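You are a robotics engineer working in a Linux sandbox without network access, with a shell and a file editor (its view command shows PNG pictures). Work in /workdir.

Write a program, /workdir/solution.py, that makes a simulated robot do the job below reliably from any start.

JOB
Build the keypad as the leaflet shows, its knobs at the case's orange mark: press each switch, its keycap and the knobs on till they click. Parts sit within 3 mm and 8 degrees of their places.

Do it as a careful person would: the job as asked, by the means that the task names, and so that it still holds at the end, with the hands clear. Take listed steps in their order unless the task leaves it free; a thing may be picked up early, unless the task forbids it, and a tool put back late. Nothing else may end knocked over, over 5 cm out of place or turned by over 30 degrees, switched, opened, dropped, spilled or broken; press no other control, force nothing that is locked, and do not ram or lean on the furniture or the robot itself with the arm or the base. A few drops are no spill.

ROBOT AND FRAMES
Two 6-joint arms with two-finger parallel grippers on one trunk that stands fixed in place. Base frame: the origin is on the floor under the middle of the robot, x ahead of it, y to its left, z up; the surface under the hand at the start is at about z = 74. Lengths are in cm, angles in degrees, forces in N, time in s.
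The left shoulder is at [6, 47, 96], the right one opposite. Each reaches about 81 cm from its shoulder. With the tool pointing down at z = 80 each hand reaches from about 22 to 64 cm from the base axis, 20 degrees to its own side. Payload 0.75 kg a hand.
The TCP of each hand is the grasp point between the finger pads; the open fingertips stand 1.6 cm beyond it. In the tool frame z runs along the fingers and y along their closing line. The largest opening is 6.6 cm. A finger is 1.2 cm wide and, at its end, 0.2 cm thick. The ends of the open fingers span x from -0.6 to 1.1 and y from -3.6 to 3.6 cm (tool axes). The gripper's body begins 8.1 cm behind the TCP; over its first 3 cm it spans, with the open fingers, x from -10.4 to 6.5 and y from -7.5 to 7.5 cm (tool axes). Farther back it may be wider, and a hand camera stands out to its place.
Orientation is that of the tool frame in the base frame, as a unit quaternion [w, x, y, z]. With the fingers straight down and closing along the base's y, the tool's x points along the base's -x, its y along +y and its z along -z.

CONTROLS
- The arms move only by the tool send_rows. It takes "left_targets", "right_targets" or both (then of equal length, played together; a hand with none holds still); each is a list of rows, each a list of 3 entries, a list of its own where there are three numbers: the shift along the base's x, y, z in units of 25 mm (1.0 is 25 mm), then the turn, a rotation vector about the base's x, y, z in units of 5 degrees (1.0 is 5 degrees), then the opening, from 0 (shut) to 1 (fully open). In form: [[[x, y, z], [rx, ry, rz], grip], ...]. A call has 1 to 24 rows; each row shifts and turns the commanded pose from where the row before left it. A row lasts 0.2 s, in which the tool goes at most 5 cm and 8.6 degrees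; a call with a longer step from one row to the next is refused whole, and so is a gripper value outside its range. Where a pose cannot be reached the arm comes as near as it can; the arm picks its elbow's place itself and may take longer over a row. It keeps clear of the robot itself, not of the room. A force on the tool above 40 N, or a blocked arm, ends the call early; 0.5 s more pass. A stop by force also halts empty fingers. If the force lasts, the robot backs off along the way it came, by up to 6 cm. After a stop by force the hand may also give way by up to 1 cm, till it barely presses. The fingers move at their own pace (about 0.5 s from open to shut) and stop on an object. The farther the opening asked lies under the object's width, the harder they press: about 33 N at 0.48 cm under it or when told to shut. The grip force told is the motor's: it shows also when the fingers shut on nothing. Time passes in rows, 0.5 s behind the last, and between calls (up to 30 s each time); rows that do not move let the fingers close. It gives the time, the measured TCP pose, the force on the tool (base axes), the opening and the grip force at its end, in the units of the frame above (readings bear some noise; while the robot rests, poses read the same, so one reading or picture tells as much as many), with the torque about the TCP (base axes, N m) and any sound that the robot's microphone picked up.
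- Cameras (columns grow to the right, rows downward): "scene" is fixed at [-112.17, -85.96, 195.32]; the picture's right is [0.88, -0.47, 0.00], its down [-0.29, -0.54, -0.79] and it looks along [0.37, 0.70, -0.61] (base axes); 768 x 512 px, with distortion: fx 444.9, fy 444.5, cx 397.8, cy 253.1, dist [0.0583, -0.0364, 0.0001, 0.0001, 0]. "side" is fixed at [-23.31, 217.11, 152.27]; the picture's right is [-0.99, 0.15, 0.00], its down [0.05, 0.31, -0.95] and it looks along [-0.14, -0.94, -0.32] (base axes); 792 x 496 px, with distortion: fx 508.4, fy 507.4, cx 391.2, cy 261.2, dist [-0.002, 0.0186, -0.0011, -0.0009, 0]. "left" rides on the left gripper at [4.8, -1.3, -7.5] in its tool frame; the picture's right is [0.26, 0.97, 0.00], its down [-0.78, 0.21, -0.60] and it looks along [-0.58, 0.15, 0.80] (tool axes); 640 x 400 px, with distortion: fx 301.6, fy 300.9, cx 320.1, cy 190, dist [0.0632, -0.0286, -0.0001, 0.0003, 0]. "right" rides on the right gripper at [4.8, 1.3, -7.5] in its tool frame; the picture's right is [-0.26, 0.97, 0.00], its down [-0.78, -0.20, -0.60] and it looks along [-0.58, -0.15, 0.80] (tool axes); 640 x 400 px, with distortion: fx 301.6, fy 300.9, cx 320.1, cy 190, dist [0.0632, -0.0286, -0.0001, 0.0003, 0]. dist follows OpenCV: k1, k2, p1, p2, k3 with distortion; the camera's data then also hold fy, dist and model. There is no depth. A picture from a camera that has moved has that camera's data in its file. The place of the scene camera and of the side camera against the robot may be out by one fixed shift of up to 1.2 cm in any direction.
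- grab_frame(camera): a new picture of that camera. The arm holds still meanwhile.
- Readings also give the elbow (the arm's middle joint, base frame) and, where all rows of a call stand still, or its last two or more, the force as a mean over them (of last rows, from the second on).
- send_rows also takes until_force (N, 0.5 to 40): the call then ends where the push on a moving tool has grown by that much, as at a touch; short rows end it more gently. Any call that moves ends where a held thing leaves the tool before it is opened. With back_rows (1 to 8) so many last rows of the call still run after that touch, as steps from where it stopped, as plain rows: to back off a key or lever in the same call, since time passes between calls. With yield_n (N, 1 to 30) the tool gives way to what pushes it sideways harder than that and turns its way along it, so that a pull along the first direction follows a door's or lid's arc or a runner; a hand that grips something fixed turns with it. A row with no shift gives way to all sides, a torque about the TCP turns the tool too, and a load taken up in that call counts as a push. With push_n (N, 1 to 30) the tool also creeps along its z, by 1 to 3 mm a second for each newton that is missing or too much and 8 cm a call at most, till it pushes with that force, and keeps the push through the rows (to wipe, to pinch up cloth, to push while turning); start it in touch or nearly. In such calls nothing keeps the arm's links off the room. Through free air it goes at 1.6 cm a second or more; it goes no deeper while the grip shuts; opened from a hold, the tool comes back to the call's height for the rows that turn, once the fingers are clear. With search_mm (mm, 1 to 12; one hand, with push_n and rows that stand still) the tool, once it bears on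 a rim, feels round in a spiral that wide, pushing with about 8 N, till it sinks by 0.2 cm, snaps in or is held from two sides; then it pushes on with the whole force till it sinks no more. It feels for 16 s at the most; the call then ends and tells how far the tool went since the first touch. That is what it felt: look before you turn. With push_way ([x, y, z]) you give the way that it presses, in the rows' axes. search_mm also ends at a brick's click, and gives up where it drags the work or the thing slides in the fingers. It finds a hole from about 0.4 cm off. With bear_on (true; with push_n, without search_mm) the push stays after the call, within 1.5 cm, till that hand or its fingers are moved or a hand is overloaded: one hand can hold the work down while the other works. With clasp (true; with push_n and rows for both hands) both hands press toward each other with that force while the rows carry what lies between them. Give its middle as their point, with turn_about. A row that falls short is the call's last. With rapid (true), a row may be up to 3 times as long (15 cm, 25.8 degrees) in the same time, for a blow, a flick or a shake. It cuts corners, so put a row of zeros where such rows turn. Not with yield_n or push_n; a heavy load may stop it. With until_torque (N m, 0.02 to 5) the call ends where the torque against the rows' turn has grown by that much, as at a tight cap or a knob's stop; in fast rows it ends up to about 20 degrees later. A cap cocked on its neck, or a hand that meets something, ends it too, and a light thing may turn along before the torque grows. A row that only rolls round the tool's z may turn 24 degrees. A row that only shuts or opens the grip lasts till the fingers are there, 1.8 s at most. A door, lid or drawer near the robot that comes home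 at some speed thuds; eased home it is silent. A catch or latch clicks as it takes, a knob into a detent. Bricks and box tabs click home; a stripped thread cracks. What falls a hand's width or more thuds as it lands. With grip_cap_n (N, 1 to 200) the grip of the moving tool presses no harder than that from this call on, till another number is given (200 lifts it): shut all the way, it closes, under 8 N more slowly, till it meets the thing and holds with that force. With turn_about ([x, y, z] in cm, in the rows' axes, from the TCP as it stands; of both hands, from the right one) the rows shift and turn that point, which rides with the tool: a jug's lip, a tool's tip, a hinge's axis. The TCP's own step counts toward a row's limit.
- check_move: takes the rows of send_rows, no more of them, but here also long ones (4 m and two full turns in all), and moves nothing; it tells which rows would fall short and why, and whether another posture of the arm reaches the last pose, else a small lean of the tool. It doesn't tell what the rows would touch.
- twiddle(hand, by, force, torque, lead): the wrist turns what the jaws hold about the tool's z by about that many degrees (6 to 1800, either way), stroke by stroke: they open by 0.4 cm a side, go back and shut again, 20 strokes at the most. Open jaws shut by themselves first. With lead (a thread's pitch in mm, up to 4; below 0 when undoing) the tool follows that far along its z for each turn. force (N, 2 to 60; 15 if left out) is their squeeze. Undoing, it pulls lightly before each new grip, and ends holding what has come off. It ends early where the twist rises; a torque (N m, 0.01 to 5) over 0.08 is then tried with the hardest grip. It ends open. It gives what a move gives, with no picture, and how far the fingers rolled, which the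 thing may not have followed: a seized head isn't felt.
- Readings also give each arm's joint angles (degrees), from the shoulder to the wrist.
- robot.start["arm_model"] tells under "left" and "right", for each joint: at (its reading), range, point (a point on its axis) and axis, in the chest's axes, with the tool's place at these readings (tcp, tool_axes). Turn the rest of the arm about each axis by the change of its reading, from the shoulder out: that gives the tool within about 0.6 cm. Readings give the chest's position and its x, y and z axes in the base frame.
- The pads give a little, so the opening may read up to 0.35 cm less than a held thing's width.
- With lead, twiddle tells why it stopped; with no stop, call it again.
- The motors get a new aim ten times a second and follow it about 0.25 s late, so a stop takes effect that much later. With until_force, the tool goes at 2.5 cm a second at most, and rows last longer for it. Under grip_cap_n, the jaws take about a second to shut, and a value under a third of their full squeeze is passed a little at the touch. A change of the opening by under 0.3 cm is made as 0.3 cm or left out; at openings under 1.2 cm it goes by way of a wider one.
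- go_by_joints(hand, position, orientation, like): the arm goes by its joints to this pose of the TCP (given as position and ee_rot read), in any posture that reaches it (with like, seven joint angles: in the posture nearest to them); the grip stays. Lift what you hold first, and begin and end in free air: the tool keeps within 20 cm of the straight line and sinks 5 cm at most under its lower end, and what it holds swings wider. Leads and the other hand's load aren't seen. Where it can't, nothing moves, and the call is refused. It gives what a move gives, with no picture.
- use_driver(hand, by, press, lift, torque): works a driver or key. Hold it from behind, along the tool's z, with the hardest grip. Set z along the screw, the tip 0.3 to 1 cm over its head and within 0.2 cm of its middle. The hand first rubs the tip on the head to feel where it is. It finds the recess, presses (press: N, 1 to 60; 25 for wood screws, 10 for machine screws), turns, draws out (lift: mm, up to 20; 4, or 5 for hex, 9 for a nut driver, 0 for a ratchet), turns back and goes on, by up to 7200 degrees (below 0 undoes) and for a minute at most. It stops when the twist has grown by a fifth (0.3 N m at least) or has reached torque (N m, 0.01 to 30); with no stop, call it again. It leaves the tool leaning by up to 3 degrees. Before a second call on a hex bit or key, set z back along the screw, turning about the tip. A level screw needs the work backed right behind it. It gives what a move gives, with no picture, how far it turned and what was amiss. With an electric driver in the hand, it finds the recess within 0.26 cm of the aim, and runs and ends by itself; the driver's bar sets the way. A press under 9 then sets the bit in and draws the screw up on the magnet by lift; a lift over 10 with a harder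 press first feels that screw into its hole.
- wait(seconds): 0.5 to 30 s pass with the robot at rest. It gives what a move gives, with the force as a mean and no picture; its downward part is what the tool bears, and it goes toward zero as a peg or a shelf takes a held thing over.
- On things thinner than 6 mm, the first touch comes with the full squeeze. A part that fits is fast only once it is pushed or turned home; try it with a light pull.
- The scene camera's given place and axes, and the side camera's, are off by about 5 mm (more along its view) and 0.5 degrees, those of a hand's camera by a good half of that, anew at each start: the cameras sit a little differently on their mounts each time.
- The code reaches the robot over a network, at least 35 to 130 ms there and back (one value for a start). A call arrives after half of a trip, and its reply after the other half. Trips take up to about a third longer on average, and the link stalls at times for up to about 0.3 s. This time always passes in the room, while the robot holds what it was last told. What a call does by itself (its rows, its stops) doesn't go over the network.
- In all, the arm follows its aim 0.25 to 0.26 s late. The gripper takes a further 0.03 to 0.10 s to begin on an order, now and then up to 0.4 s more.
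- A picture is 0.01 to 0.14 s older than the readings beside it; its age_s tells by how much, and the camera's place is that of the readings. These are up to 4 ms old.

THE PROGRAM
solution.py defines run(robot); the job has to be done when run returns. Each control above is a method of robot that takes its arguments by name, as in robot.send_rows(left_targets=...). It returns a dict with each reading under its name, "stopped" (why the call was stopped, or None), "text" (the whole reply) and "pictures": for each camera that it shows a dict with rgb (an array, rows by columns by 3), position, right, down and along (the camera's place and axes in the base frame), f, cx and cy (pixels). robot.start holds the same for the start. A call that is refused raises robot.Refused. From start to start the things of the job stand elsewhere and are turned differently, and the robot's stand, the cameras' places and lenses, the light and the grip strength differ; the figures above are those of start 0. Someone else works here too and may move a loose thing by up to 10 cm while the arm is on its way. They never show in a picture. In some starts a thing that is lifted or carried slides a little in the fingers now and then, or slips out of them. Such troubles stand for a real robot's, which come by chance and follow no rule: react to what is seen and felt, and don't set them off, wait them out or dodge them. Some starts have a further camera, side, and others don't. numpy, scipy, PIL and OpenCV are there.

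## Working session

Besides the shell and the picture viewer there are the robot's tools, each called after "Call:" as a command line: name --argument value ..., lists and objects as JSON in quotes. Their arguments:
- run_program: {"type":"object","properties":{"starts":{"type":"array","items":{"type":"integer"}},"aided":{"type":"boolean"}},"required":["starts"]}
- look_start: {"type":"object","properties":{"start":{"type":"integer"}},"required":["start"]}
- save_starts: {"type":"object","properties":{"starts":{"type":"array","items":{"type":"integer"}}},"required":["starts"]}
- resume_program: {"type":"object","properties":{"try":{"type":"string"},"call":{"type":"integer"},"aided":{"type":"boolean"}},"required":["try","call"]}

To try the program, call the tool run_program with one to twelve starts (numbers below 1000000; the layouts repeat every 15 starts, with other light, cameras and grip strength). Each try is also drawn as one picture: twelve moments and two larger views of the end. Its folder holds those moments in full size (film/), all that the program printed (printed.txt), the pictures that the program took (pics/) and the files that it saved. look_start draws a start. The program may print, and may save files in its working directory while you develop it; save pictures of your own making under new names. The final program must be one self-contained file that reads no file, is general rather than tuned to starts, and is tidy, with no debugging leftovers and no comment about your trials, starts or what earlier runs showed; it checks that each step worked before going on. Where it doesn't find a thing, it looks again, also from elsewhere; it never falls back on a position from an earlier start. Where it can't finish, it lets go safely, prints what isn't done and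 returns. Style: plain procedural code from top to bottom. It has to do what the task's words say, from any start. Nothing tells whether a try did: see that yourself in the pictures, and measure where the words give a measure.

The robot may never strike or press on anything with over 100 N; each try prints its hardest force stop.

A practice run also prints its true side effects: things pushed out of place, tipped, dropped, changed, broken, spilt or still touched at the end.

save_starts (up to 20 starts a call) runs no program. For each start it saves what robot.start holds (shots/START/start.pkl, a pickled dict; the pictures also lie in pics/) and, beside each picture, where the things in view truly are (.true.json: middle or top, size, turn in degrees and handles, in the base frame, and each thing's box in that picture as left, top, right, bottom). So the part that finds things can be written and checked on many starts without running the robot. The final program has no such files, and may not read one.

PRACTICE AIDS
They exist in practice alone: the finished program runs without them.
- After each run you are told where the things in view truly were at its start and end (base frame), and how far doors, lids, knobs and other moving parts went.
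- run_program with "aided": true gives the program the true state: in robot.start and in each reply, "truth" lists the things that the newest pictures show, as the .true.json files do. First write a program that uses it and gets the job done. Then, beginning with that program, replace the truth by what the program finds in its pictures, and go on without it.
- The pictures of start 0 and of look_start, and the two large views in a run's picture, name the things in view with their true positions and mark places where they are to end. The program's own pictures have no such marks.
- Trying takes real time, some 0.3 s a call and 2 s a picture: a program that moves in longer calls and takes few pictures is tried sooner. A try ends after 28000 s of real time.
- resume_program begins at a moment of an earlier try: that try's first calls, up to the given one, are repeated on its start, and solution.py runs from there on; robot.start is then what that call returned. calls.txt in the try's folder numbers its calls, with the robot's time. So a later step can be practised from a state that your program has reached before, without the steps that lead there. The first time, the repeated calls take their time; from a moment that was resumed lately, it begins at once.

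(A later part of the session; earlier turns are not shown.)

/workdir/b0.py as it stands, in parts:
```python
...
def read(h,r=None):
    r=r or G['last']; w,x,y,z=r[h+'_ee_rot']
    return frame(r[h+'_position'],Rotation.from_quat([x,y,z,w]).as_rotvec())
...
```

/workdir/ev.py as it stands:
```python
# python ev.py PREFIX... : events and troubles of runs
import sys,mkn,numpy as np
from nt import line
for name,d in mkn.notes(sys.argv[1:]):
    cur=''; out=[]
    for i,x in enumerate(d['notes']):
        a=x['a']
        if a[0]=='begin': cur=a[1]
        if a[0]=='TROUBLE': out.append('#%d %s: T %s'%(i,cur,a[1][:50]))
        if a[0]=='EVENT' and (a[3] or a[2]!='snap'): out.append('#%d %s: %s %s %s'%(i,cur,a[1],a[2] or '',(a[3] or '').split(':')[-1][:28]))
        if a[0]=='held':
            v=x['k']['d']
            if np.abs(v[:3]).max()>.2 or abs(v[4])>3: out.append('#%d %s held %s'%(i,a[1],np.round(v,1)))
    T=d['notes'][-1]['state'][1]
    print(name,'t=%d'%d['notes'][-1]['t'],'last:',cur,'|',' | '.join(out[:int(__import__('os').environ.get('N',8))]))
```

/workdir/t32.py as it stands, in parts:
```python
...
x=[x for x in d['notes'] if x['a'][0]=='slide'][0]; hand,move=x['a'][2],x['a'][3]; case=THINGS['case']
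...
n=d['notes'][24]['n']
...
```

```bash
cd /workdir && cat t63.py; N=30 python ev.py 052 | sed 's/| #[0-9]* [a-z ]*: \(drop [a-z ]*\|T dropped [a-z]*\) *//g' | cut -c1-900
```

```text
# how far the case moved between consecutive fits, in the dev logs
from off import *
for run in [f[5:] for p in ('045','048','049') for f in sorted(glob.glob(f'runs/{p}*/'))]:
    d=pickle.load(open('runs/'+run+'log.pkl','rb')); N=d['notes']; L=d['log']
    last=None
    for k,e in enumerate(L):
        for t in (e['r'].get('truth') or []) if e['name']=='grab_frame' else []:
            if t['name']=='keypad case':
                c=np.r_[t['centre'][:2],t['yaw']]
                if last is not None and (norm(c[:2]-last[1][:2])>.15 or abs((c[2]-last[1][2]+90)%180-90)>1.1):
                    tags=set(x for q in L[last[0]:k] for x in q['tag'])
                    if 'slide_case' not in tags: print(run,last[0],k,c-last[1],[n['a'][1] for n in N if n['a'][0]=='begin' and n['n']<=k][-1],tags&{'press','lower','pick','let_go'})
                last=k,c
052_start121 t=4916 last: outer knob | #33 board: rise   the held thing left the too | #34 board: T stopped in row 14 (left hand): the held thing left | #74 plate held [ 0.1  0.  -0.4  0.1  1.   0.1] | #88 red switch: steer   the held thing left the too | #89 red switch: T stopped in row 3 (right hand): the held thing left | #112 red switch: travel   the held thing left the too | #113 red switch: T stopped in row 4 (left hand): the held thing left  | #659 outer knob: travel thud  
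052_start124 t=2371 last: outer knob | #54 board held [-0.  -0.  -0.3 -0.   4.5  0.2] | #68 plate held [ 0.   0.  -0.3  0.1 -0.3  0. ] | #193 yellow cap: travel thud  | #314 inner knob: travel thud  | #351 outer knob: T the outer knob isn't where it was 
052_start127 t=2079 last: outer knob | #90 yellow switch: T the left hand can't get down to its place | #134 blue switch: travel   the held thing left the too | #135 blue switch: T stopped in row 18 (left hand): the held thing left | #273 inner knob: travel thud  
052_start130 t=2176 last: outer knob | #60 red switch: T the right hand can't get down to its place | #296 purple cap: travel thud  
052_start132 t=2862 last: outer knob | #22 board: T the case isn't where it was | #81 red switch: T the red switch doesn't sit in its place | #384 inner knob: travel thud  | #413 outer knob: travel thud  
052_start133 t=2962 last: outer knob | #46 plate held [-0.1  0.  -0.2  0.1  1.2  0.1] | #266 red cap: travel thud  | #325 green cap held [ 0.4 -0.   0.   0.2  1.2 -0.4] | #341 green cap held [ 0.3  0.   0.  -0.4  0.   0.3] | #342 green cap held [ 0.3  0.   0.  -0.4  0.   0.2] | #383 green cap held [-0.3  0.  -0.  -0.  -0.1 -0.1] | #408 blue cap: travel thud  
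052_start150 t=2826 last: outer knob | #38 board: T the board doesn't lie flat in the case | #58 plate held [-0.1 -0.  -0.2  0.1  1.7 -0.1] 
052_start155 t=2941 last: outer knob | #402 inner knob: rise   the held thing left the too | #403 inner knob: T stopped in row 12 (right hand): the held thing lef | #431 outer knob: travel   the held thing left the too | #432 outer knob: T stopped in row 9 (right hand): the held thing left
```

```bash
cd /workdir && python nt.py 052_start132/ . 14 30 | cut -c1-170; python nt.py 052_start150/ . 26 50 | cut -c1-200; python nt.py 052_start133/ 'held|sunk|onstem|grip|examined|plan' 319 402 | cut -c1-170; python nt.py 052_start127/ . 82 92; python nt.py 052_start130/ . 52 62
```

```text
#14 c86 fit board True n=1382 sup=0.97 moved=[-0.02 0.02 0.01] yaw=-0.16 tilt=0.25
#15 c86 ends plate scores=[0.46 0.99]
#16 c86 fit plate True n=1688 sup=0.95 moved=[-0.04 0.04 0.03] yaw=-0.24 tilt=0.08
#17 c86 ends case scores=[0.00 0.71]
#18 c86 fit case True n=1226 sup=0.94 moved=[0.01 -0.01 0.05] yaw=-0.01 tilt=0.17
#19 c86 found [] 
#20 c86 slide 8.57 right [-7.78 -2.76 -24.00] [] 
#21 c91 fit case False n=172 sup=0.23 moved=[-0.11 0.09 0.05] yaw=-0.83 tilt=0.03
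#22 c91 TROUBLE the case isn't where it was 
#23 c142 fit red switch True n=81 sup=1.00 moved=[0.00 0.04 0.00] yaw=-0.08 tilt=0.00
#24 c142 fit yellow switch True n=57 sup=1.00 moved=[0.04 0.04 -0.00] yaw=4.56 tilt=0.00
#25 c142 fit green switch True n=89 sup=1.00 moved=[-0.01 -0.04 0.00] yaw=0.83 tilt=0.00
#26 c142 fit blue switch True n=80 sup=1.00 moved=[0.04 0.09 0.00] yaw=0.77 tilt=0.00
#27 c142 fit purple switch True n=81 sup=1.00 moved=[0.03 0.01 -0.00] yaw=-0.21 tilt=0.00
#28 c142 fit red cap True n=76 sup=1.00 moved=[0.03 0.02 -0.00] yaw=0.38 tilt=0.00
#29 c142 fit yellow cap True n=76 sup=1.00 moved=[0.02 0.06 -0.00] yaw=-0.33 tilt=0.00
#26 c110 slide 0.07 right [-0.89 0.24 0.00] [] 
#27 c110 plan board 0.11 left 
#28 c122 fit case True n=290 sup=0.98 moved=[0.05 0.02 -0.07] yaw=0.16 tilt=0.26
#29 c128 fit board True n=340 sup=1.00 moved=[0.01 -0.03 0.05] yaw=0.04 tilt=0.05
#30 c133 descend left 0 miss=[-0.10 -0.04 -0.02]
#31 c135 grip board width=3.94 lean=-3.00
#32 c137 held board n=333 sup=1.00 d=[0.01 -0.01 -0.02 0.03 -0.22 -0.19] tilt=0.74
#33 c141 fit case True n=155 sup=0.97 moved=[-0.10 0.01 -0.12] yaw=-0.23 tilt=0.04
#34 c146 held board n=333 sup=0.96 d=[-0.02 -0.00 -0.01 -0.41 0.21 -0.00] tilt=0.78
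#35 c151 descend left 0 miss=[-0.02 0.02 -0.07]
#36 c153 sunk 2 at=[0.05 -0.02 0.23] f=[0.20 0.10 9.60]
#37 c167 flat board shares=[0.95 0.98] gaps=[0.04 -0.11 -0.09 0.03 -0.11 0.40]
#38 c167 TROUBLE the board doesn't lie flat in the case 
#39 c173 plan board 24.04 right 
#40 c185 fit case True n=233 sup=0.90 moved=[-0.04 -0.02 0.09] yaw=-0.17 tilt=0.25
#41 c190 fit board True n=234 sup=0.86 moved=[-0.01 0.00 0.17] yaw=-0.33 tilt=0.17
#42 c195 descend right 0 miss=[-0.07 -0.02 -0.01]
#43 c197 grip board width=3.94 lean=-3.00
#44 c199 held board n=239 sup=0.96 d=[-0.01 -0.01 -0.02 0.15 -2.28 -0.05] tilt=2.50
#45 c203 fit case True n=130 sup=0.89 moved=[-0.65 0.55 0.02] yaw=0.16 tilt=0.06
#46 c207 held board n=236 sup=1.00 d=[-0.01 -0.00 -0.00 0.18 -0.71 -0.24] tilt=0.87
#47 c212 descend right 0 miss=[-0.02 -0.00 -0.04]
#48 c213 sunk 1 at=[-0.04 0.04 0.50] f=[3.90 5.50 8.40]
#49 c227 flat board shares=[0.86 0.99] gaps=[-0.05 -0.04 -0.26 -0.03 -0.02 0.00]
#320 c1258 plan green cap 14.49 left 
#324 c1272 grip green cap width=1.73 lean=-33.00
#325 c1274 held green cap n=46 sup=0.89 d=[0.37 -0.01 0.05 0.17 1.15 -0.38] tilt=1.21
#335 c1342 examined green cap 0.83 3 at=[60.59 4.25 75.22] tilt=106.00 yaw=-116.50 lift=-0.17
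#340 c1354 grip green cap width=1.02 lean=-64.00
#341 c1356 held green cap n=45 sup=0.27 d=[0.28 0.04 0.02 -0.37 0.04 0.26] tilt=105.71
#342 c1361 held green cap n=45 sup=0.31 d=[0.30 0.05 0.02 -0.41 0.03 0.25] tilt=30.26
#344 c1368 sunk 2 at=[-0.08 -0.13 0.19] f=[-18.00 11.60 13.30]
#346 c1388 examined green cap 0.73 3 at=[50.42 9.24 75.23] tilt=106.00 yaw=-10.33 lift=-0.19
#350 c1400 grip green cap width=1.73 lean=-62.00
#351 c1402 held green cap n=30 sup=0.97 d=[-0.11 -0.02 0.10 -0.05 0.90 0.08] tilt=106.77
#352 c1407 held green cap n=31 sup=1.00 d=[-0.08 -0.01 0.00 -0.17 -0.05 0.00] tilt=110.08
#354 c1413 sunk 1 at=[-0.16 -0.06 -0.13] f=[7.90 -9.30 11.80]
#356 c1432 examined green cap 0.58 3 at=[45.36 12.68 75.40] tilt=106.00 yaw=-117.67 lift=-0.35
#360 c1444 grip green cap width=1.74 lean=-64.00
#361 c1446 held green cap n=41 sup=0.88 d=[-0.10 -0.01 -0.04 0.13 0.12 -0.19] tilt=106.11
#362 c1451 held green cap n=40 sup=0.88 d=[0.01 -0.01 -0.03 0.16 0.15 -0.09] tilt=30.06
#364 c1458 sunk 2 at=[-0.03 0.02 -0.01] f=[-13.20 -16.40 10.80]
#366 c1478 examined green cap 0.73 3 at=[42.12 6.20 75.23] tilt=180.00 yaw=-1.17 lift=-0.13
#372 c1501 grip green cap width=1.73 lean=-36.00
#373 c1503 held green cap n=61 sup=0.90 d=[-0.01 -0.01 -0.05 0.11 1.86 0.17] tilt=178.42
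#374 c1508 held green cap n=61 sup=0.75 d=[-0.02 -0.00 -0.02 0.12 1.02 0.10] tilt=110.67
#376 c1515 sunk 2 at=[0.10 -0.14 -0.09] f=[-12.00 10.20 10.40]
#378 c1535 examined green cap 0.67 3 at=[41.90 4.20 75.33] tilt=106.00 yaw=-90.00 lift=-0.29
#382 c1547 grip green cap width=1.73 lean=-64.00
#383 c1549 held green cap n=38 sup=0.82 d=[-0.26 0.00 -0.04 -0.02 -0.08 -0.10] tilt=105.84
#384 c1555 held green cap n=36 sup=0.61 d=[-0.04 -0.00 -0.02 -0.01 -0.06 -0.07] tilt=29.75
#386 c1563 sunk 3 at=[0.09 0.03 0.17] f=[-12.60 -16.00 9.80]
#388 c1583 examined green cap 0.78 3 at=[42.21 6.38 74.16] tilt=0.00 yaw=1.17 lift=-0.19
#389 c1583 plan green cap 0.07 left 
#392 c1594 grip green cap width=1.73 lean=-3.00
#393 c1596 held green cap n=39 sup=1.00 d=[0.06 -0.01 0.05 0.06 -0.47 -0.12] tilt=0.85
#394 c1601 held green cap n=40 sup=0.80 d=[-0.00 -0.01 0.04 0.15 -0.34 0.18] tilt=0.86
#397 c1608 sunk 2 at=[0.10 0.07 0.09] f=[4.40 -4.50 10.20]
#399 c1609 onstem True at=[0.12 0.05 -0.00] f=[2.30 -1.60 13.10]
#82 c336 begin yellow switch 
#83 c336 plan yellow switch 2.94 left 
#84 c343 fit yellow switch True n=82 sup=0.95 moved=[0.01 -0.03 -0.00] yaw=1.10 tilt=0.00
#85 c348 descend left 0 miss=[0.25 -0.22 0.17]
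#86 c354 descend left 1 miss=[-0.06 0.16 0.01]
#87 c360 descend left 2 miss=[0.14 -0.10 0.09]
#88 c366 descend left 3 miss=[-0.25 0.13 -0.03]
#89 c372 descend left 4 miss=[0.21 -0.15 0.14]
#90 c373 TROUBLE the left hand can't get down to its place 
#91 c379 plan yellow switch 5.07 left 
#52 c228 begin red switch 
#53 c228 plan red switch 0.99 right 
#54 c236 fit red switch True n=82 sup=1.00 moved=[-0.05 -0.03 0.00] yaw=0.33 tilt=0.00
#55 c241 descend right 0 miss=[0.20 0.03 0.22]
#56 c247 descend right 1 miss=[0.10 0.15 0.11]
#57 c253 descend right 2 miss=[-0.25 -0.11 0.02]
#58 c259 descend right 3 miss=[0.22 0.10 0.39]
#59 c265 descend right 4 miss=[0.16 0.14 0.30]
#60 c266 TROUBLE the right hand can't get down to its place 
#61 c272 plan red switch 1.64 right 
```

```bash
cd /workdir && cat mkf && sh mkf && awk 'length>120' solution.py; wc -l solution.py; grep -n "note\|pickle\|traceback" solution.py; python - <<'E'
import ast,re
s=open('/workdir/solution.py').read(); t=ast.parse(s)
names=[n.name for n in t.body if isinstance(n,(ast.FunctionDef,ast.ClassDef))]+[x.id for n in t.body if isinstance(n,ast.Assign) for tt in n.targets for x in ast.walk(tt) if isinstance(x,ast.Name)]
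print([n for n in names if len(re.findall(r'\b'+n+r'\b',s))<2])
E
cp solution.py final3.py; cp p?.py bak/f3/
```

```text
cat p[0-9].py | grep -v '^ *note(' > solution.py
1682 solution.py
['run']
```

Call:
run_program --starts '[163,164,165,166,167,168,169,170,171,172,173,174]'

```text
start 163: the program ran to its end; ended at 1454 s after 917 calls; force stops 0; side effects: none; picture: runs/055_start163/film.png
truly, at the start (base frame, cm): keypad case middle [48.1, 13.2, 75.1], turned -157.0 degrees; keypad board middle [52.1, 35.1, 76.7], turned -83.0 degrees; switch plate middle [60.1, 36.0, 76.0], turned -83.0 degrees; red key switch middle [63.7, -23.3, 75.6], turned -80.0 degrees; yellow key switch middle [61.8, -12.7, 75.6], turned -80.0 degrees; green key switch middle [64.4, -26.8, 75.6], turned -80.0 degrees; blue key switch middle [62.4, -16.2, 75.6], turned -80.0 degrees; purple key switch middle [63.1, -19.8, 75.6], turned -80.0 degrees; red keycap middle [46.5, -14.9, 74.5], turned -161.0 degrees; yellow keycap middle [51.8, -22.6, 74.5], turned 94.0 degrees; green keycap middle [57.1, 1.1, 74.5], turned 81.0 degrees; blue keycap middle [37.4, -26.7, 74.5], turned 109.0 degrees; purple keycap middle [56.5, -21.1, 74.5], turned -105.0 degrees; brass knob middle [40.1, -3.2, 74.8], turned 64.0 degrees; brass knob middle [36.1, -16.6, 74.8], turned 66.0 degrees; switch holder middle [63.1, -19.8, 74.4], turned -80.0 degrees
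truly, at the end (base frame, cm): keypad case middle [30.0, -1.6, 75.1], turned -88.0 degrees; keypad board middle [30.0, -1.5, 76.4], turned -88.0 degrees; switch plate middle [30.0, -1.5, 75.9], turned -88.0 degrees; yellow key switch middle [29.8, 3.7, 76.4], turned 2.0 degrees; green key switch middle [29.9, 1.5, 76.4], turned 2.0 degrees; blue key switch middle [30.0, -0.7, 76.4], turned 2.0 degrees; purple key switch middle [30.0, -2.9, 76.4], turned 2.0 degrees; red keycap middle [29.7, 5.9, 77.5], turned -178.0 degrees; yellow keycap middle [29.8, 3.7, 77.5], turned 2.0 degrees; green keycap middle [29.9, 1.5, 77.5], turned 3.0 degrees; blue keycap middle [30.0, -0.7, 77.5], turned 2.0 degrees; purple keycap middle [30.0, -2.9, 77.5], turned -178.0 degrees; brass knob middle [30.3, -8.9, 77.2], turned 66.0 degrees; brass knob middle [30.2, -5.9, 77.2], turned 68.0 degrees; plate rest middle [56.1, 35.5, 74.9], turned -83.0 degrees; gold thumb nut middle [46.0, 70.0, 74.6], turned -90.0 degrees
A step failed: the yellow cap isn't where it was
The keypad is built.

start 164: the program ran to its end; ended at 1241 s after 771 calls; force stops 0; side effects: none; picture: runs/055_start164/film.png
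truly, at the start (base frame, cm): keypad case middle [50.3, 6.9, 75.1], turned -4.0 degrees; keypad board middle [49.5, 37.1, 76.7], turned -101.0 degrees; switch plate middle [57.4, 35.6, 76.0], turned -101.0 degrees; red key switch middle [58.7, -23.5, 75.6], turned -80.0 degrees; green key switch middle [59.3, -27.0, 75.6], turned -80.0 degrees; blue key switch middle [57.5, -16.4, 75.6], turned -80.0 degrees; purple key switch middle [58.1, -19.9, 75.6], turned -80.0 degrees; red keycap middle [43.3, -2.7, 74.5], turned -167.0 degrees; yellow keycap middle [43.8, -24.5, 74.5], turned 1.0 degrees; green keycap middle [52.7, -3.9, 74.5], turned 38.0 degrees; blue keycap middle [62.2, -35.4, 74.5], turned 27.0 degrees; purple keycap middle [50.2, -18.8, 74.5], turned 77.0 degrees; brass knob middle [49.5, -13.9, 74.8], turned 172.0 degrees; brass knob middle [40.9, -9.1, 74.8], turned 175.0 degrees; switch holder middle [58.1, -19.9, 74.4], turned -80.0 degrees; leaflet middle [73.3, -4.1, 87.3], turned -92.0 degrees
truly, at the end (base frame, cm): keypad case middle [30.7, 0.4, 75.1], turned 91.0 degrees; keypad board middle [30.8, 0.5, 76.4], turned 91.0 degrees; switch plate middle [30.8, 0.5, 75.9], turned 91.0 degrees; brass knob middle [30.6, 7.9, 77.2], turned -96.0 degrees; plate rest middle [53.4, 36.4, 74.9], turned -101.0 degrees; gold thumb nut middle [46.0, 70.0, 74.6], turned -90.0 degrees; lithium cell middle [53.8, 67.3, 77.6], turned -90.0 degrees; lithium cell middle [59.2, 67.3, 77.6], turned -90.0 degrees; lithium cell middle [53.8, 72.5, 77.6], turned -90.0 degrees; switch holder middle [57.7, -20.2, 74.4], turned -81.0 degrees; cell block middle [56.5, 72.5, 74.8], turned -90.0 degrees; lithium cell middle [59.2, 72.5, 77.6], turned -90.0 degrees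; lithium cell middle [53.8, 77.7, 77.6], turned -90.0 degrees
The keypad is built.

start 165: the program ran to its end; ended at 1704 s after 1051 calls; force stops 0; side effects: none; picture: runs/055_start165/film.png
truly, at the start (base frame, cm): keypad case middle [50.3, 6.7, 75.1], turned -123.0 degrees; keypad board middle [42.5, 31.4, 76.7], turned -112.0 degrees; switch plate middle [50.0, 28.4, 76.0], turned -112.0 degrees; yellow key switch middle [61.3, -9.3, 75.6], turned -95.0 degrees; green key switch middle [60.1, -23.6, 75.6], turned -95.0 degrees; red keycap middle [47.4, -10.3, 74.5], turned 129.0 degrees; yellow keycap middle [51.5, -11.9, 74.5], turned 167.0 degrees; green keycap middle [53.9, -6.8, 74.5], turned -24.0 degrees; blue keycap middle [54.4, -22.9, 74.5], turned 54.0 degrees; purple keycap middle [45.8, -17.0, 74.5], turned -3.0 degrees; switch holder middle [60.7, -16.4, 74.4], turned -95.0 degrees; plate rest middle [46.2, 29.9, 74.9], turned -112.0 degrees
truly, at the end (base frame, cm): keypad case middle [33.0, -2.2, 75.1], turned -40.0 degrees; keypad board middle [33.0, -2.2, 76.4], turned -40.0 degrees; switch plate middle [33.0, -2.2, 75.9], turned -40.0 degrees; green key switch middle [30.8, -0.3, 76.4], turned 50.0 degrees; blue key switch middle [32.4, -1.7, 76.4], turned 50.0 degrees; purple key switch middle [34.1, -3.1, 76.4], turned 50.0 degrees; yellow keycap middle [29.1, 1.2, 77.5], turned -130.0 degrees; green keycap middle [30.8, -0.3, 77.5], turned 50.0 degrees; blue keycap middle [32.4, -1.7, 77.5], turned 140.0 degrees; plate rest middle [46.2, 29.9, 74.9], turned -112.0 degrees; gold thumb nut middle [46.0, 70.0, 74.6], turned -90.0 degrees; lithium cell middle [53.8, 67.3, 77.6], turned -90.0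 degrees; lithium cell middle [59.2, 67.3, 77.6], turned -90.0 degrees; lithium cell middle [53.8, 72.5, 77.6], turned -90.0 degrees; cell block middle [56.5, 72.5, 74.8], turned -90.0 degrees; lithium cell middle [59.2, 72.5, 77.6], turned -90.0 degrees
A step failed: the left hand can't get down to its place
A step failed: stopped in row 3 (left hand): the held thing left the tool; the commanded pose is now the measured one
A step failed: the plate doesn't lie flat in the case
A step failed: the purple cap isn't where it was
The keypad is built.

start 166: the program ran to its end; ended at 1196 s after 772 calls; force stops 0; side effects: none; picture: runs/055_start166/film.png
truly, at the start (base frame, cm): keypad case middle [55.5, 2.9, 75.1], turned -140.0 degrees; keypad board middle [56.4, 24.7, 76.7], turned -84.0 degrees; switch plate middle [64.3, 25.5, 76.0], turned -84.0 degrees; red key switch middle [57.1, -30.3, 75.6], turned -102.0 degrees; yellow key switch middle [59.3, -19.7, 75.6], turned -102.0 degrees; green key switch middle [56.4, -33.8, 75.6], turned -102.0 degrees; blue key switch middle [58.6, -23.2, 75.6], turned -102.0 degrees; purple key switch middle [57.9, -26.8, 75.6], turned -102.0 degrees; red keycap middle [57.8, -12.5, 74.5], turned 160.0 degrees; yellow keycap middle [45.5, -19.6, 74.5], turned -68.0 degrees; green keycap middle [52.5, -10.1, 74.5], turned -111.0 degrees; blue keycap middle [36.3, -33.1, 74.5], turned 96.0 degrees; purple keycap middle [42.7, -25.4, 74.5], turned -96.0 degrees; brass knob middle [30.7, -15.4, 74.8], turned -44.0 degrees; brass knob middle [47.1, -26.3, 74.8], turned 28.0 degrees; switch holder middle [57.9, -26.8, 74.4], turned -102.0 degrees
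truly, at the end (base frame, cm): keypad case middle [35.1, -6.2, 75.1], turned -45.0 degrees; keypad board middle [35.2, -6.2, 76.4], turned -45.0 degrees; switch plate middle [35.1, -6.2, 75.9], turned -45.0 degrees; red key switch middle [30.0, -1.0, 76.4], turned 44.0 degrees; yellow key switch middle [31.5, -2.5, 76.4], turned 45.0 degrees; green key switch middle [33.1, -4.1, 76.4], turned 45.0 degrees; blue key switch middle [34.6, -5.7, 76.4], turned 44.0 degrees; purple key switch middle [36.1, -7.2, 76.4], turned 45.0 degrees; red keycap middle [30.0, -1.0, 77.5], turned -136.0 degrees; yellow keycap middle [31.5, -2.5, 77.5], turned -136.0 degrees; green keycap middle [33.1, -4.1, 77.5], turned 135.0 degrees; blue keycap middle [34.6, -5.7, 77.5], turned 44.0 degrees; purple keycap middle [36.1, -7.2, 77.5], turned -136.0 degrees; brass knob middle [38.2, -9.4, 77.2], turned -179.0 degrees; brass knob middle [40.3, -11.5, 77.2], turned -17.0 degrees; gold thumb nut middle [46.0, 65.0, 74.6], turned -90.0 degrees
The keypad is built.

start 167: the program ran to its end; ended at 1425 s after 902 calls; force stops 0; side effects: none; picture: runs/055_start167/film.png
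truly, at the start (base frame, cm): keypad case middle [45.5, 9.4, 75.1], turned 164.0 degrees; keypad board middle [39.2, 29.9, 76.7], turned -117.0 degrees; switch plate middle [46.3, 26.3, 76.0], turned -117.0 degrees; red key switch middle [62.4, -20.8, 75.6], turned -83.0 degrees; yellow key switch middle [61.2, -10.1, 75.6], turned -83.0 degrees; green key switch middle [62.8, -24.4, 75.6], turned -83.0 degrees; blue key switch middle [61.6, -13.7, 75.6], turned -83.0 degrees; purple key switch middle [62.0, -17.3, 75.6], turned -83.0 degrees; red keycap middle [46.4, -10.8, 74.5], turned 117.0 degrees; yellow keycap middle [40.6, -14.3, 74.5], turned 93.0 degrees; green keycap middle [55.0, -1.7, 74.5], turned 137.0 degrees; blue keycap middle [53.4, -34.9, 74.5], turned 6.0 degrees; purple keycap middle [52.7, -18.2, 74.5], turned -65.0 degrees; brass knob middle [47.4, -5.9, 74.8], turned -122.0 degrees; brass knob middle [29.5, -14.1, 74.8], turned 138.0 degrees; plate rest middle [42.8, 28.1, 74.9], turned -117.0 degrees
truly, at the end (base frame, cm): keypad case middle [31.1, 0.1, 75.1], turned 128.0 degrees; keypad board middle [31.1, 0.1, 76.4], turned 128.0 degrees; switch plate middle [31.1, 0.1, 75.9], turned 128.0 degrees; red key switch middle [35.7, -5.7, 76.4], turned -142.0 degrees; yellow key switch middle [34.4, -3.9, 76.4], turned 38.0 degrees; green key switch middle [33.0, -2.2, 76.4], turned 38.0 degrees; blue key switch middle [31.6, -0.5, 76.4], turned 38.0 degrees; purple key switch middle [30.3, 1.2, 76.4], turned 38.0 degrees; red keycap middle [35.7, -5.7, 77.5], turned 128.0 degrees; yellow keycap middle [34.4, -3.9, 77.5], turned 128.0 degrees; green keycap middle [33.0, -2.2, 77.5], turned -52.0 degrees; blue keycap middle [31.6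, -0.5, 77.5], turned 38.0 degrees; purple keycap middle [30.3, 1.2, 77.5], turned -52.0 degrees; brass knob middle [26.6, 6.0, 77.2], turned -9.0 degrees; brass knob middle [28.4, 3.6, 77.2], turned 87.0 degrees; plate rest middle [42.8, 28.1, 74.9], turned -117.0 degrees
A step failed: the fingers missed the yellow cap
A step failed: the yellow cap isn't where it was
The keypad is built.

start 168: the program ran to its end; ended at 1483 s after 946 calls; force stops 0; side effects: none; picture: runs/055_start168/film.png
truly, at the start (base frame, cm): keypad case middle [50.0, 12.3, 75.1], turned -28.0 degrees; keypad board middle [36.4, 30.2, 76.7], turned -56.0 degrees; switch plate middle [43.0, 34.8, 76.0], turned -56.0 degrees; red key switch middle [60.2, -20.8, 75.6], turned -93.0 degrees; yellow key switch middle [60.7, -10.0, 75.6], turned -93.0 degrees; green key switch middle [60.0, -24.4, 75.6], turned -93.0 degrees; blue key switch middle [60.5, -13.6, 75.6], turned -93.0 degrees; purple key switch middle [60.4, -17.2, 75.6], turned -93.0 degrees; red keycap middle [47.4, -9.7, 74.5], turned 98.0 degrees; yellow keycap middle [44.8, -21.3, 74.5], turned 103.0 degrees; green keycap middle [58.2, 0.3, 74.5], turned 110.0 degrees; blue keycap middle [47.1, -16.8, 74.5], turned -82.0 degrees; purple keycap middle [39.8, -19.3, 74.5], turned -73.0 degrees; brass knob middle [47.2, -4.1, 74.8], turned -9.0 degrees; brass knob middle [38.9, -4.3, 74.8], turned -19.0 degrees; plate rest middle [39.7, 32.5, 74.9], turned -56.0 degrees
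truly, at the end (base frame, cm): keypad case middle [30.4, -3.4, 75.1], turned 67.0 degrees; keypad board middle [30.4, -3.5, 76.4], turned 67.0 degrees; switch plate middle [30.4, -3.5, 75.9], turned 67.0 degrees; purple key switch middle [30.9, -2.2, 76.4], turned 159.0 degrees; red keycap middle [27.5, -10.3, 77.5], turned -22.0 degrees; yellow keycap middle [28.3, -8.3, 77.5], turned 157.0 degrees; green keycap middle [29.2, -6.2, 77.5], turned -23.0 degrees; blue keycap middle [30.1, -4.2, 77.5], turned 157.0 degrees; purple keycap middle [30.9, -2.2, 77.5], turned -23.0 degrees; brass knob middle [33.2, 3.3, 77.2], turned -57.0 degrees; brass knob middle [32.1, 0.6, 77.2], turned 138.0 degrees; plate rest middle [39.7, 32.5, 74.9], turned -56.0 degrees; gold thumb nut middle [46.0, 70.0, 74.6], turned -90.0 degrees; lithium cell middle [53.8, 67.3, 77.6], turned -90.0 degrees; lithium cell middle [59.2, 67.3, 77.6], turned -90.0 degrees; lithium cell middle [53.8, 72.5, 77.6], turned -90.0 degrees
A step failed: the fingers missed the outer knob
A step failed: the outer knob isn't where it was
The keypad is built.

start 169: the program ran to its end; ended at 1760 s after 1086 calls; force stops 0; side effects: pad plate is still touched; picture: runs/055_start169/film.png
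truly, at the start (base frame, cm): keypad case middle [53.2, 1.1, 75.1], turned -19.0 degrees; keypad board middle [48.3, 23.0, 76.7], turned -123.0 degrees; switch plate middle [55.0, 18.7, 76.0], turned -123.0 degrees; red key switch middle [59.7, -30.2, 75.6], turned -117.0 degrees; green key switch middle [58.1, -33.4, 75.6], turned -117.0 degrees; red keycap middle [48.5, -16.0, 74.5], turned -86.0 degrees; green keycap middle [48.0, -9.1, 74.5], turned 176.0 degrees; blue keycap middle [41.8, -38.0, 74.5], turned -159.0 degrees; purple keycap middle [43.2, -31.1, 74.5], turned -116.0 degrees; brass knob middle [48.4, -22.3, 74.8], turned -108.0 degrees; brass knob middle [41.7, -26.6, 74.8], turned -143.0 degrees; plate rest middle [51.6, 20.8, 74.9], turned -123.0 degrees; switch holder middle [61.3, -27.0, 74.4], turned -117.0 degrees
truly, at the end (base frame, cm): keypad case middle [35.3, 1.6, 75.1], turned -34.0 degrees; keypad board middle [35.4, 1.6, 76.4], turned -34.0 degrees; switch plate middle [40.0, -40.9, 90.9], turned -2.0 degrees; red key switch middle [32.7, -40.8, 92.0], turned 1.0 degrees; green key switch middle [57.8, -33.3, 75.6], turned -118.0 degrees; yellow keycap middle [35.3, -28.2, 74.5], turned 108.0 degrees; green keycap middle [48.0, -9.1, 74.5], turned 176.0 degrees; brass knob middle [41.7, -26.6, 74.8], turned -143.0 degrees; gold thumb nut middle [46.0, 60.0, 74.6], turned -90.0 degrees; lithium cell middle [53.8, 57.3, 77.6], turned -90.0 degrees; lithium cell middle [53.8, 62.5, 77.6], turned -90.0 degrees; lithium cell middle [59.2, 57.3, 77.6], turned -90.0 degrees; lithium cell middle [53.8, 67.7, 77.6], turned -90.0 degrees; cell block middle [56.5, 62.5, 74.8], turned -90.0 degrees; plate rest middle [51.6, 20.8, 74.9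], turned -123.0 degrees; lithium cell middle [59.2, 62.5, 77.6], turned -90.0 degrees
A step failed: the case isn't where it was
Not built in: red switch, yellow switch, green switch, blue switch, purple switch, red cap, yellow cap, green cap, blue cap, purple cap, inner knob, outer knob

start 170: the program ran to its end; ended at 1606 s after 989 calls; force stops 0; side effects: none; picture: runs/055_start170/film.png
truly, at the start (base frame, cm): keypad case middle [52.5, 3.6, 75.1], turned -15.0 degrees; keypad board middle [50.5, 28.1, 76.7], turned -72.0 degrees; switch plate middle [58.1, 30.5, 76.0], turned -72.0 degrees; red key switch middle [60.0, -24.8, 75.6], turned -102.0 degrees; yellow key switch middle [62.2, -14.2, 75.6], turned -102.0 degrees; green key switch middle [59.2, -28.3, 75.6], turned -102.0 degrees; blue key switch middle [61.4, -17.8, 75.6], turned -102.0 degrees; purple key switch middle [60.7, -21.3, 75.6], turned -102.0 degrees; red keycap middle [44.2, -6.0, 74.5], turned 4.0 degrees; yellow keycap middle [43.1, -21.8, 74.5], turned -59.0 degrees; green keycap middle [61.0, -5.8, 74.5], turned -68.0 degrees; blue keycap middle [49.5, -29.5, 74.5], turned -40.0 degrees; purple keycap middle [51.9, -21.3, 74.5], turned 123.0 degrees; brass knob middle [53.7, -15.4, 74.8], turned -92.0 degrees; brass knob middle [39.8, -15.7, 74.8], turned 132.0 degrees; switch holder middle [60.7, -21.3, 74.4], turned -102.0 degrees
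truly, at the end (base frame, cm): keypad case middle [29.1, -0.8, 75.1], turned 104.0 degrees; keypad board middle [29.1, -0.8, 76.4], turned 104.0 degrees; switch plate middle [29.1, -0.8, 75.9], turned 104.0 degrees; red key switch middle [30.9, -8.0, 76.4], turned -166.0 degrees; yellow key switch middle [30.4, -5.8, 76.4], turned 104.0 degrees; green key switch middle [29.8, -3.7, 76.4], turned -166.0 degrees; blue key switch middle [29.3, -1.6, 76.4], turned 14.0 degrees; purple key switch middle [28.8, 0.6, 76.4], turned 14.0 degrees; red keycap middle [30.9, -8.0, 77.5], turned -76.0 degrees; yellow keycap middle [30.4, -5.8, 77.5], turned -166.0 degrees; green keycap middle [29.8, -3.7, 77.5], turned -76.0 degrees; blue keycap middle [29.3, -1.6, 77.5], turned -166.0 degrees; purple keycap middle [28.8, 0.6, 77.5], turned -76.0 degrees; brass knob middle [28.1, 3.5, 77.2], turned 3.0 degrees; brass knob middle [27.3, 6.4, 77.2], turned -35.0 degrees; gold thumb nut middle [46.0, 65.0, 74.6], turned -90.0 degrees
A step failed: the left hand can't get down to its place
The keypad is built.

start 171: the program ran to its end; ended at 1726 s after 995 calls; force stops 0; side effects: none; picture: runs/055_start171/film.png
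truly, at the start (base frame, cm): keypad case middle [46.5, 6.2, 75.1], turned -163.0 degrees; keypad board middle [56.0, 30.6, 76.7], turned -78.0 degrees; switch plate middle [63.8, 32.3, 76.0], turned -78.0 degrees; red key switch middle [64.5, -17.9, 75.6], turned -81.0 degrees; yellow key switch middle [62.9, -7.2, 75.6], turned -81.0 degrees; green key switch middle [65.1, -21.5, 75.6], turned -81.0 degrees; blue key switch middle [63.4, -10.8, 75.6], turned -81.0 degrees; purple key switch middle [64.0, -14.3, 75.6], turned -81.0 degrees; red keycap middle [37.6, -2.5, 74.5], turned -147.0 degrees; yellow keycap middle [58.4, -22.3, 74.5], turned -105.0 degrees; green keycap middle [42.8, -5.6, 74.5], turned 73.0 degrees; blue keycap middle [47.4, -34.5, 74.5], turned -75.0 degrees; purple keycap middle [46.9, -11.0, 74.5], turned 8.0 degrees; brass knob middle [29.9, -2.6, 74.8], turned -68.0 degrees; brass knob middle [55.9, -6.7, 74.8], turned -114.0 degrees; switch holder middle [64.0, -14.3, 74.4], turned -81.0 degrees
truly, at the end (base frame, cm): keypad case middle [29.0, 12.0, 75.1], turned 103.0 degrees; keypad board middle [29.0, 11.9, 76.4], turned 103.0 degrees; switch plate middle [29.0, 12.0, 75.9], turned 103.0 degrees; red key switch middle [30.7, 4.7, 76.4], turned -167.0 degrees; yellow key switch middle [30.2, 6.9, 76.4], turned 12.0 degrees; green key switch middle [29.7, 9.0, 76.4], turned 13.0 degrees; blue key switch middle [29.2, 11.2, 76.4], turned 14.0 degrees; purple key switch middle [28.7, 13.3, 76.4], turned 13.0 degrees; red keycap middle [30.7, 4.7, 77.5], turned -77.0 degrees; yellow keycap middle [30.2, 6.9, 77.5], turned 13.0 degrees; green keycap middle [29.7, 9.0, 77.5], turned -167.0 degrees; blue keycap middle [29.2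, 11.2, 77.5], turned 103.0 degrees; purple keycap middle [28.7, 13.3, 77.5], turned 13.0 degrees; brass knob middle [27.4, 19.2, 77.2], turned 124.0 degrees; brass knob middle [28.0, 16.2, 77.2], turned 29.0 degrees; gold thumb nut middle [46.0, 70.0, 74.6], turned -90.0 degrees
A step failed: the red switch doesn't go in
A step failed: stopped in row 1 (right hand): the held thing left the tool; the commanded pose is now the measured one
The keypad is built.

start 172: the program ran to its end; ended at 1576 s after 950 calls; force stops 0; side effects: none; picture: runs/055_start172/film.png
truly, at the start (base frame, cm): keypad case middle [51.0, 18.0, 75.1], turned 89.0 degrees; keypad board middle [46.5, 42.3, 76.7], turned -97.0 degrees; switch plate middle [54.4, 41.4, 76.0], turned -97.0 degrees; red key switch middle [58.1, -2.1, 75.6], turned -96.0 degrees; yellow key switch middle [59.2, 8.6, 75.6], turned -96.0 degrees; green key switch middle [57.7, -5.7, 75.6], turned -96.0 degrees; red keycap middle [45.1, -2.9, 74.5], turned -95.0 degrees; yellow keycap middle [36.6, -9.8, 74.5], turned -40.0 degrees; green keycap middle [40.6, 4.8, 74.5], turned 72.0 degrees; blue keycap middle [53.4, -15.4, 74.5], turned 144.0 degrees; purple keycap middle [40.9, -6.4, 74.5], turned -128.0 degrees; brass knob middle [31.3, -3.7, 74.8], turned -163.0 degrees; brass knob middle [43.6, -10.5, 74.8], turned 12.0 degrees; switch holder middle [58.5, 1.4, 74.4], turned -96.0 degrees
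truly, at the end (base frame, cm): keypad case middle [34.3, 4.6, 75.1], turned -175.0 degrees; keypad board middle [34.3, 4.6, 76.4], turned -176.0 degrees; switch plate middle [34.3, 4.6, 75.9], turned -176.0 degrees; purple key switch middle [32.9, 4.5, 76.4], turned 95.0 degrees; red keycap middle [41.7, 5.2, 77.5], turned 94.0 degrees; yellow keycap middle [39.5, 5.0, 77.5], turned 5.0 degrees; green keycap middle [37.3, 4.9, 77.5], turned 95.0 degrees; blue keycap middle [35.1, 4.7, 77.5], turned 95.0 degrees; purple keycap middle [32.9, 4.5, 77.5], turned -85.0 degrees; brass knob middle [29.9, 4.3, 77.2], turned 112.0 degrees; brass knob middle [26.9, 4.0, 77.2], turned -164.0 degrees; plate rest middle [50.4, 41.9, 74.9], turned -97.0 degrees; lithium cell middle [53.8, 77.3, 77.6], turned -90.0 degrees
A step failed: the red cap isn't where it was
The keypad is built.

start 173: the program ran to its end; ended at 1497 s after 924 calls; force stops 0; side effects: none; picture: runs/055_start173/film.png
truly, at the start (base frame, cm): keypad case middle [51.7, 8.7, 75.1], turned -57.0 degrees; keypad board middle [43.8, 34.1, 76.7], turned -65.0 degrees; switch plate middle [51.0, 37.5, 76.0], turned -65.0 degrees; red key switch middle [60.0, -16.3, 75.6], turned -81.0 degrees; yellow key switch middle [58.4, -5.6, 75.6], turned -81.0 degrees; green key switch middle [60.6, -19.9, 75.6], turned -81.0 degrees; blue key switch middle [58.9, -9.2, 75.6], turned -81.0 degrees; purple key switch middle [59.5, -12.8, 75.6], turned -81.0 degrees; red keycap middle [33.4, 1.8, 74.5], turned 9.0 degrees; yellow keycap middle [35.8, -15.0, 74.5], turned -97.0 degrees; green keycap middle [49.7, -5.5, 74.5], turned -121.0 degrees; blue keycap middle [62.0, -26.8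, 74.5], turned -165.0 degrees; purple keycap middle [51.5, -22.7, 74.5], turned -97.0 degrees; brass knob middle [40.7, -8.8, 74.8], turned -166.0 degrees; brass knob middle [28.5, -16.9, 74.8], turned 129.0 degrees; switch holder middle [59.5, -12.8, 74.4], turned -81.0 degrees
truly, at the end (base frame, cm): keypad case middle [30.5, 0.9, 75.1], turned -80.0 degrees; keypad board middle [30.5, 0.9, 76.4], turned -80.0 degrees; switch plate middle [30.5, 0.9, 75.9], turned -80.0 degrees; red key switch middle [29.2, 8.2, 76.4], turned 10.0 degrees; yellow key switch middle [29.6, 6.0, 76.4], turned 10.0 degrees; green key switch middle [30.0, 3.9, 76.4], turned 10.0 degrees; blue key switch middle [30.4, 1.7, 76.4], turned 10.0 degrees; purple key switch middle [30.7, -0.5, 76.4], turned 11.0 degrees; red keycap middle [29.2, 8.2, 77.5], turned -170.0 degrees; yellow keycap middle [29.6, 6.0, 77.5], turned -170.0 degrees; green keycap middle [30.0, 3.9, 77.5], turned -80.0 degrees; blue keycap middle [30.4, 1.7, 77.5], turned -80.0 degrees; purple keycap middle [30.7, -0.5, 77.5], turned 10.0 degrees; brass knob middle [31.3, -3.4, 77.2], turned -157.0 degrees; brass knob middle [31.8, -6.4, 77.2], turned 48.0 degrees; plate rest middle [47.4, 35.8, 74.9], turned -65.0 degrees
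A step failed: the yellow cap isn't where it was
The keypad is built.

start 174: the program ran to its end; ended at 2216 s after 1309 calls; force stops 0; side effects: none; picture: runs/055_start174/film.png
truly, at the start (base frame, cm): keypad case middle [52.0, 4.7, 75.1], turned -131.0 degrees; keypad board middle [41.8, 28.7, 76.7], turned -93.0 degrees; switch plate middle [49.8, 28.3, 76.0], turned -93.0 degrees; red key switch middle [59.5, -25.1, 75.6], turned -90.0 degrees; green key switch middle [59.5, -28.7, 75.6], turned -90.0 degrees; purple key switch middle [59.5, -21.5, 75.6], turned -90.0 degrees; red keycap middle [37.6, -12.3, 74.5], turned 46.0 degrees; yellow keycap middle [49.2, -22.4, 74.5], turned 158.0 degrees; green keycap middle [53.2, -12.6, 74.5], turned -9.0 degrees; blue keycap middle [43.8, -32.1, 74.5], turned -107.0 degrees; purple keycap middle [46.7, -7.9, 74.5], turned -127.0 degrees; brass knob middle [35.5, -2.7, 74.8], turned -130.0 degrees; brass knob middle [42.5, -12.3, 74.8], turned -166.0 degrees; plate rest middle [45.8, 28.5, 74.9], turned -93.0 degrees; switch holder middle [59.5, -21.5, 74.4], turned -90.0 degrees; leaflet middle [74.3, 3.6, 87.3], turned -86.0 degrees
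truly, at the end (base frame, cm): keypad case middle [32.9, -2.2, 75.1], turned -178.0 degrees; keypad board middle [32.9, -2.2, 76.4], turned -178.0 degrees; switch plate middle [32.9, -2.2, 75.9], turned -178.0 degrees; purple key switch middle [31.5, -2.2, 76.4], turned 92.0 degrees; red keycap middle [40.3, -2.0, 77.5], turned 92.0 degrees; yellow keycap middle [38.1, -2.0, 77.5], turned -178.0 degrees; green keycap middle [35.9, -2.1, 77.5], turned -89.0 degrees; blue keycap middle [33.7, -2.2, 77.5], turned 91.0 degrees; purple keycap middle [31.5, -2.2, 77.5], turned 1.0 degrees; brass knob middle [28.5, -2.3, 77.2], turned 13.0 degrees; brass knob middle [25.5, -2.4, 77.2], turned 15.0 degrees; plate rest middle [45.8, 28.5, 74.9], turned -93.0 degrees; gold thumb nut middle [46.0, 65.0, 74.6], turned -90.0 degrees; lithium cell middle [53.8, 62.3, 77.6], turned -90.0 degrees; lithium cell middle [53.8, 67.5, 77.6], turned -90.0 degrees; lithium cell middle [59.2, 62.3, 77.6], turned -90.0 degrees
A step failed: stopped in row 14 (right hand): the held thing left the tool; the commanded pose is now the measured one
A step failed: stopped in row 15 (left hand): the held thing left the tool; the commanded pose is now the measured one
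A step failed: the left hand can't get down to its place
A step failed: stopped in row 13 (left hand): the held thing left the tool; the commanded pose is now the measured one
A step failed: stopped in row 13 (left hand): the held thing left the tool; the commanded pose is now the measured one
The keypad is built.
```

```bash
cd /workdir; cat raw.py; ls runs/055_start169/pics | grep png | tr '\n' ' ' | cut -c1-3000
```

```text
# python pp.py RUN cols width id id ... : raw pictures of a run
import sys,glob,cv2,numpy as np
from dv import zoom,tile
ims=[]
for i in sys.argv[4:]:
    f=glob.glob(f'runs/{sys.argv[1]}/pics/{int(i):03d}_*.png')[0]
    im=zoom(cv2.imread(f)[...,::-1].copy(),(0,0,640,400),int(sys.argv[3])/int(sys.argv[2])/640,gamma=.75,ticks=False); cv2.putText(im,i,(4,16),0,.5,(0,255,255)); ims.append(im)
tile(ims,int(sys.argv[2]))
000_left.png 000_right.png 000_scene.png 000_side.png 007_left.png 010_left.png 014_left.png 018_left.png 021_left.png 025_left.png 029_left.png 032_left.png 036_left.png 039_left.png 043_left.png 046_left.png 050_left.png 054_left.png 059_right.png 062_right.png 066_right.png 070_right.png 073_right.png 077_right.png 081_right.png 084_right.png 088_right.png 092_right.png 095_right.png 099_right.png 1002_right.png 1005_right.png 1008_right.png 1011_right.png 1014_right.png 1017_right.png 1021_left.png 1024_left.png 1027_left.png 102_right.png 1030_left.png 1033_left.png 1036_left.png 1039_left.png 1044_right.png 1047_right.png 1050_right.png 1053_right.png 1056_right.png 1059_right.png 1062_right.png 1066_left.png 1069_left.png 106_right.png 1072_left.png 1075_left.png 1078_left.png 1081_left.png 1084_left.png 1088_right.png 1091_right.png 1094_right.png 1097_right.png 1101_right.png 1104_right.png 1107_right.png 1111_left.png 1114_left.png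 1117_left.png 1120_left.png 1123_left.png 1126_left.png 1129_left.png 1133_right.png 1136_right.png 1139_right.png 113_left.png 1142_right.png 1145_right.png 1148_right.png 1151_right.png 116_left.png 120_left.png 123_left.png 127_left.png 130_left.png 134_left.png 139_right.png 142_right.png 146_right.png 149_right.png 152_right.png 156_right.png 159_right.png 165_right.png 171_right.png 177_right.png 185_left.png 195_left.png 205_left.png 211_left.png 216_left.png 223_left.png 233_left.png 237_left.png 243_left.png 267_left.png 272_left.png 277_left.png 283_left.png 289_left.png 299_left.png 303_left.png 310_left.png 327_left.png 332_left.png 340_right.png 349_right.png 354_right.png 374_right.png 386_left.png 389_left.png 392_left.png 396_left.png 399_left.png 402_left.png 405_left.png 409_right.png 412_right.png 416_right.png 419_right.png 422_right.png 425_right.png 428_right.png 432_left.png 435_left.png 439_left.png 442_left.png 445_left.png 448_left.png 451_left.png 455_right.png 459_right.png 462_right.png 465_right.png 468_right.png 471_right.png 474_right.png 478_left.png 482_left.png 485_left.png 488_left.png 491_left.png 494_left.png 497_left.png 501_right.png 504_right.png 507_right.png 511_right.png 514_right.png 517_right.png 520_right.png 524_left.png 527_left.png 530_left.png 533_left.png 537_left.png 540_left.png 543_left.png 547_right.png 550_right.png 553_right.png 556_right.png 559_right.png 562_right.png 565_right.png 570_left.png 573_left.png 576_left.png 579_left.png 582_left.png 585_left.png 588_left.png 592_right.png 595_right.png 599_right.png 602_right.png 605_right.png 608_right.png 611_right.png 615_left.png 618_left.png 621_left.png 624_left.png 627_left.png 631_left.png 634_left.png 638_right.png 641_right.png 644_right.png 647_right.png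 650_right.png 653_right.png 656_right.png 661_left.png 664_left.png 667_left.png 670_left.png 673_left.png 676_left.png 679_left.png 683_right.png 686_right.png 689_right.png 692_right.png 695_right.png 699_right.png 702_right.png 706_left.png
```

View /workdir/runs/055_start169/film.png

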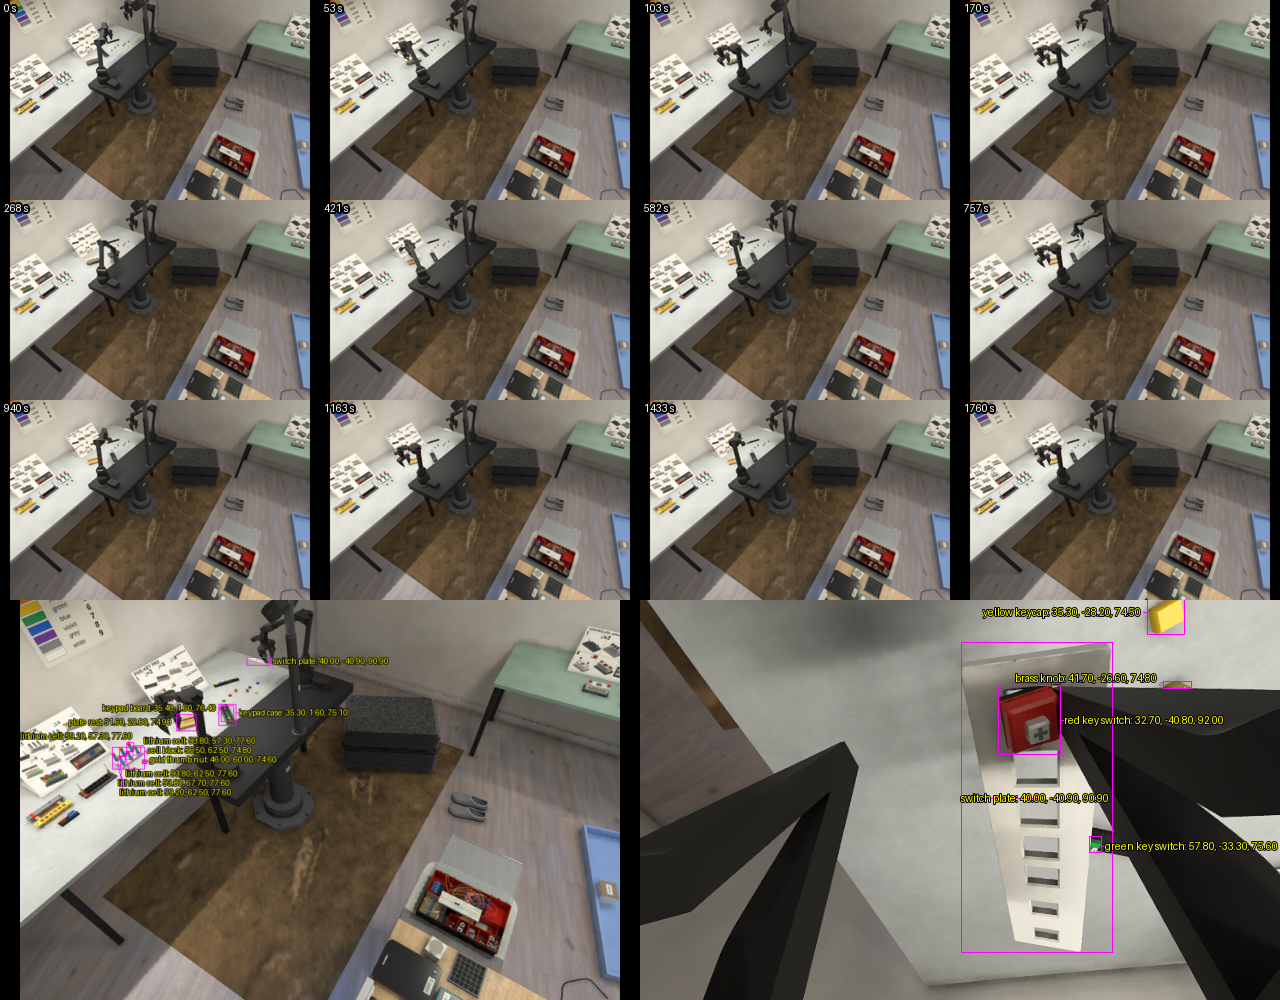

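```bash
cd /workdir && python raw.py 055_start169 2 1400 340 349 354 374; sed -n 295,335p runs/055_start169/calls.txt | tr '\n' ';'
```

```text
295 499.5 s send_rows;296 500.6 s wait;297 500.7 s grab_frame;298 502.1 s send_rows;299 503.3 s send_rows;300 504.5 s send_rows;301 505.7 s send_rows;302 506.9 s send_rows;303 508.7 s send_rows;304 510.2 s send_rows;305 511.3 s wait;306 511.4 s grab_frame;307 514.5 s send_rows;308 518.7 s send_rows;309 521.1 s send_rows;310 522.2 s wait;311 522.3 s grab_frame;312 523.6 s send_rows;313 524.8 s send_rows;314 526.0 s send_rows;315 527.2 s send_rows;316 528.4 s send_rows;317 531.6 s send_rows;318 534.3 s send_rows;319 535.5 s send_rows;320 536.7 s send_rows;321 537.9 s send_rows;322 539.1 s send_rows;323 540.3 s send_rows;324 541.5 s send_rows;325 542.7 s send_rows;326 546.1 s send_rows;327 547.3 s send_rows;328 549.8 s send_rows;329 550.8 s wait;330 550.9 s grab_frame;331 552.3 s send_rows;332 553.3 s send_rows;333 555.9 s send_rows;334 556.9 s send_rows;335 558.9 s send_rows;
```

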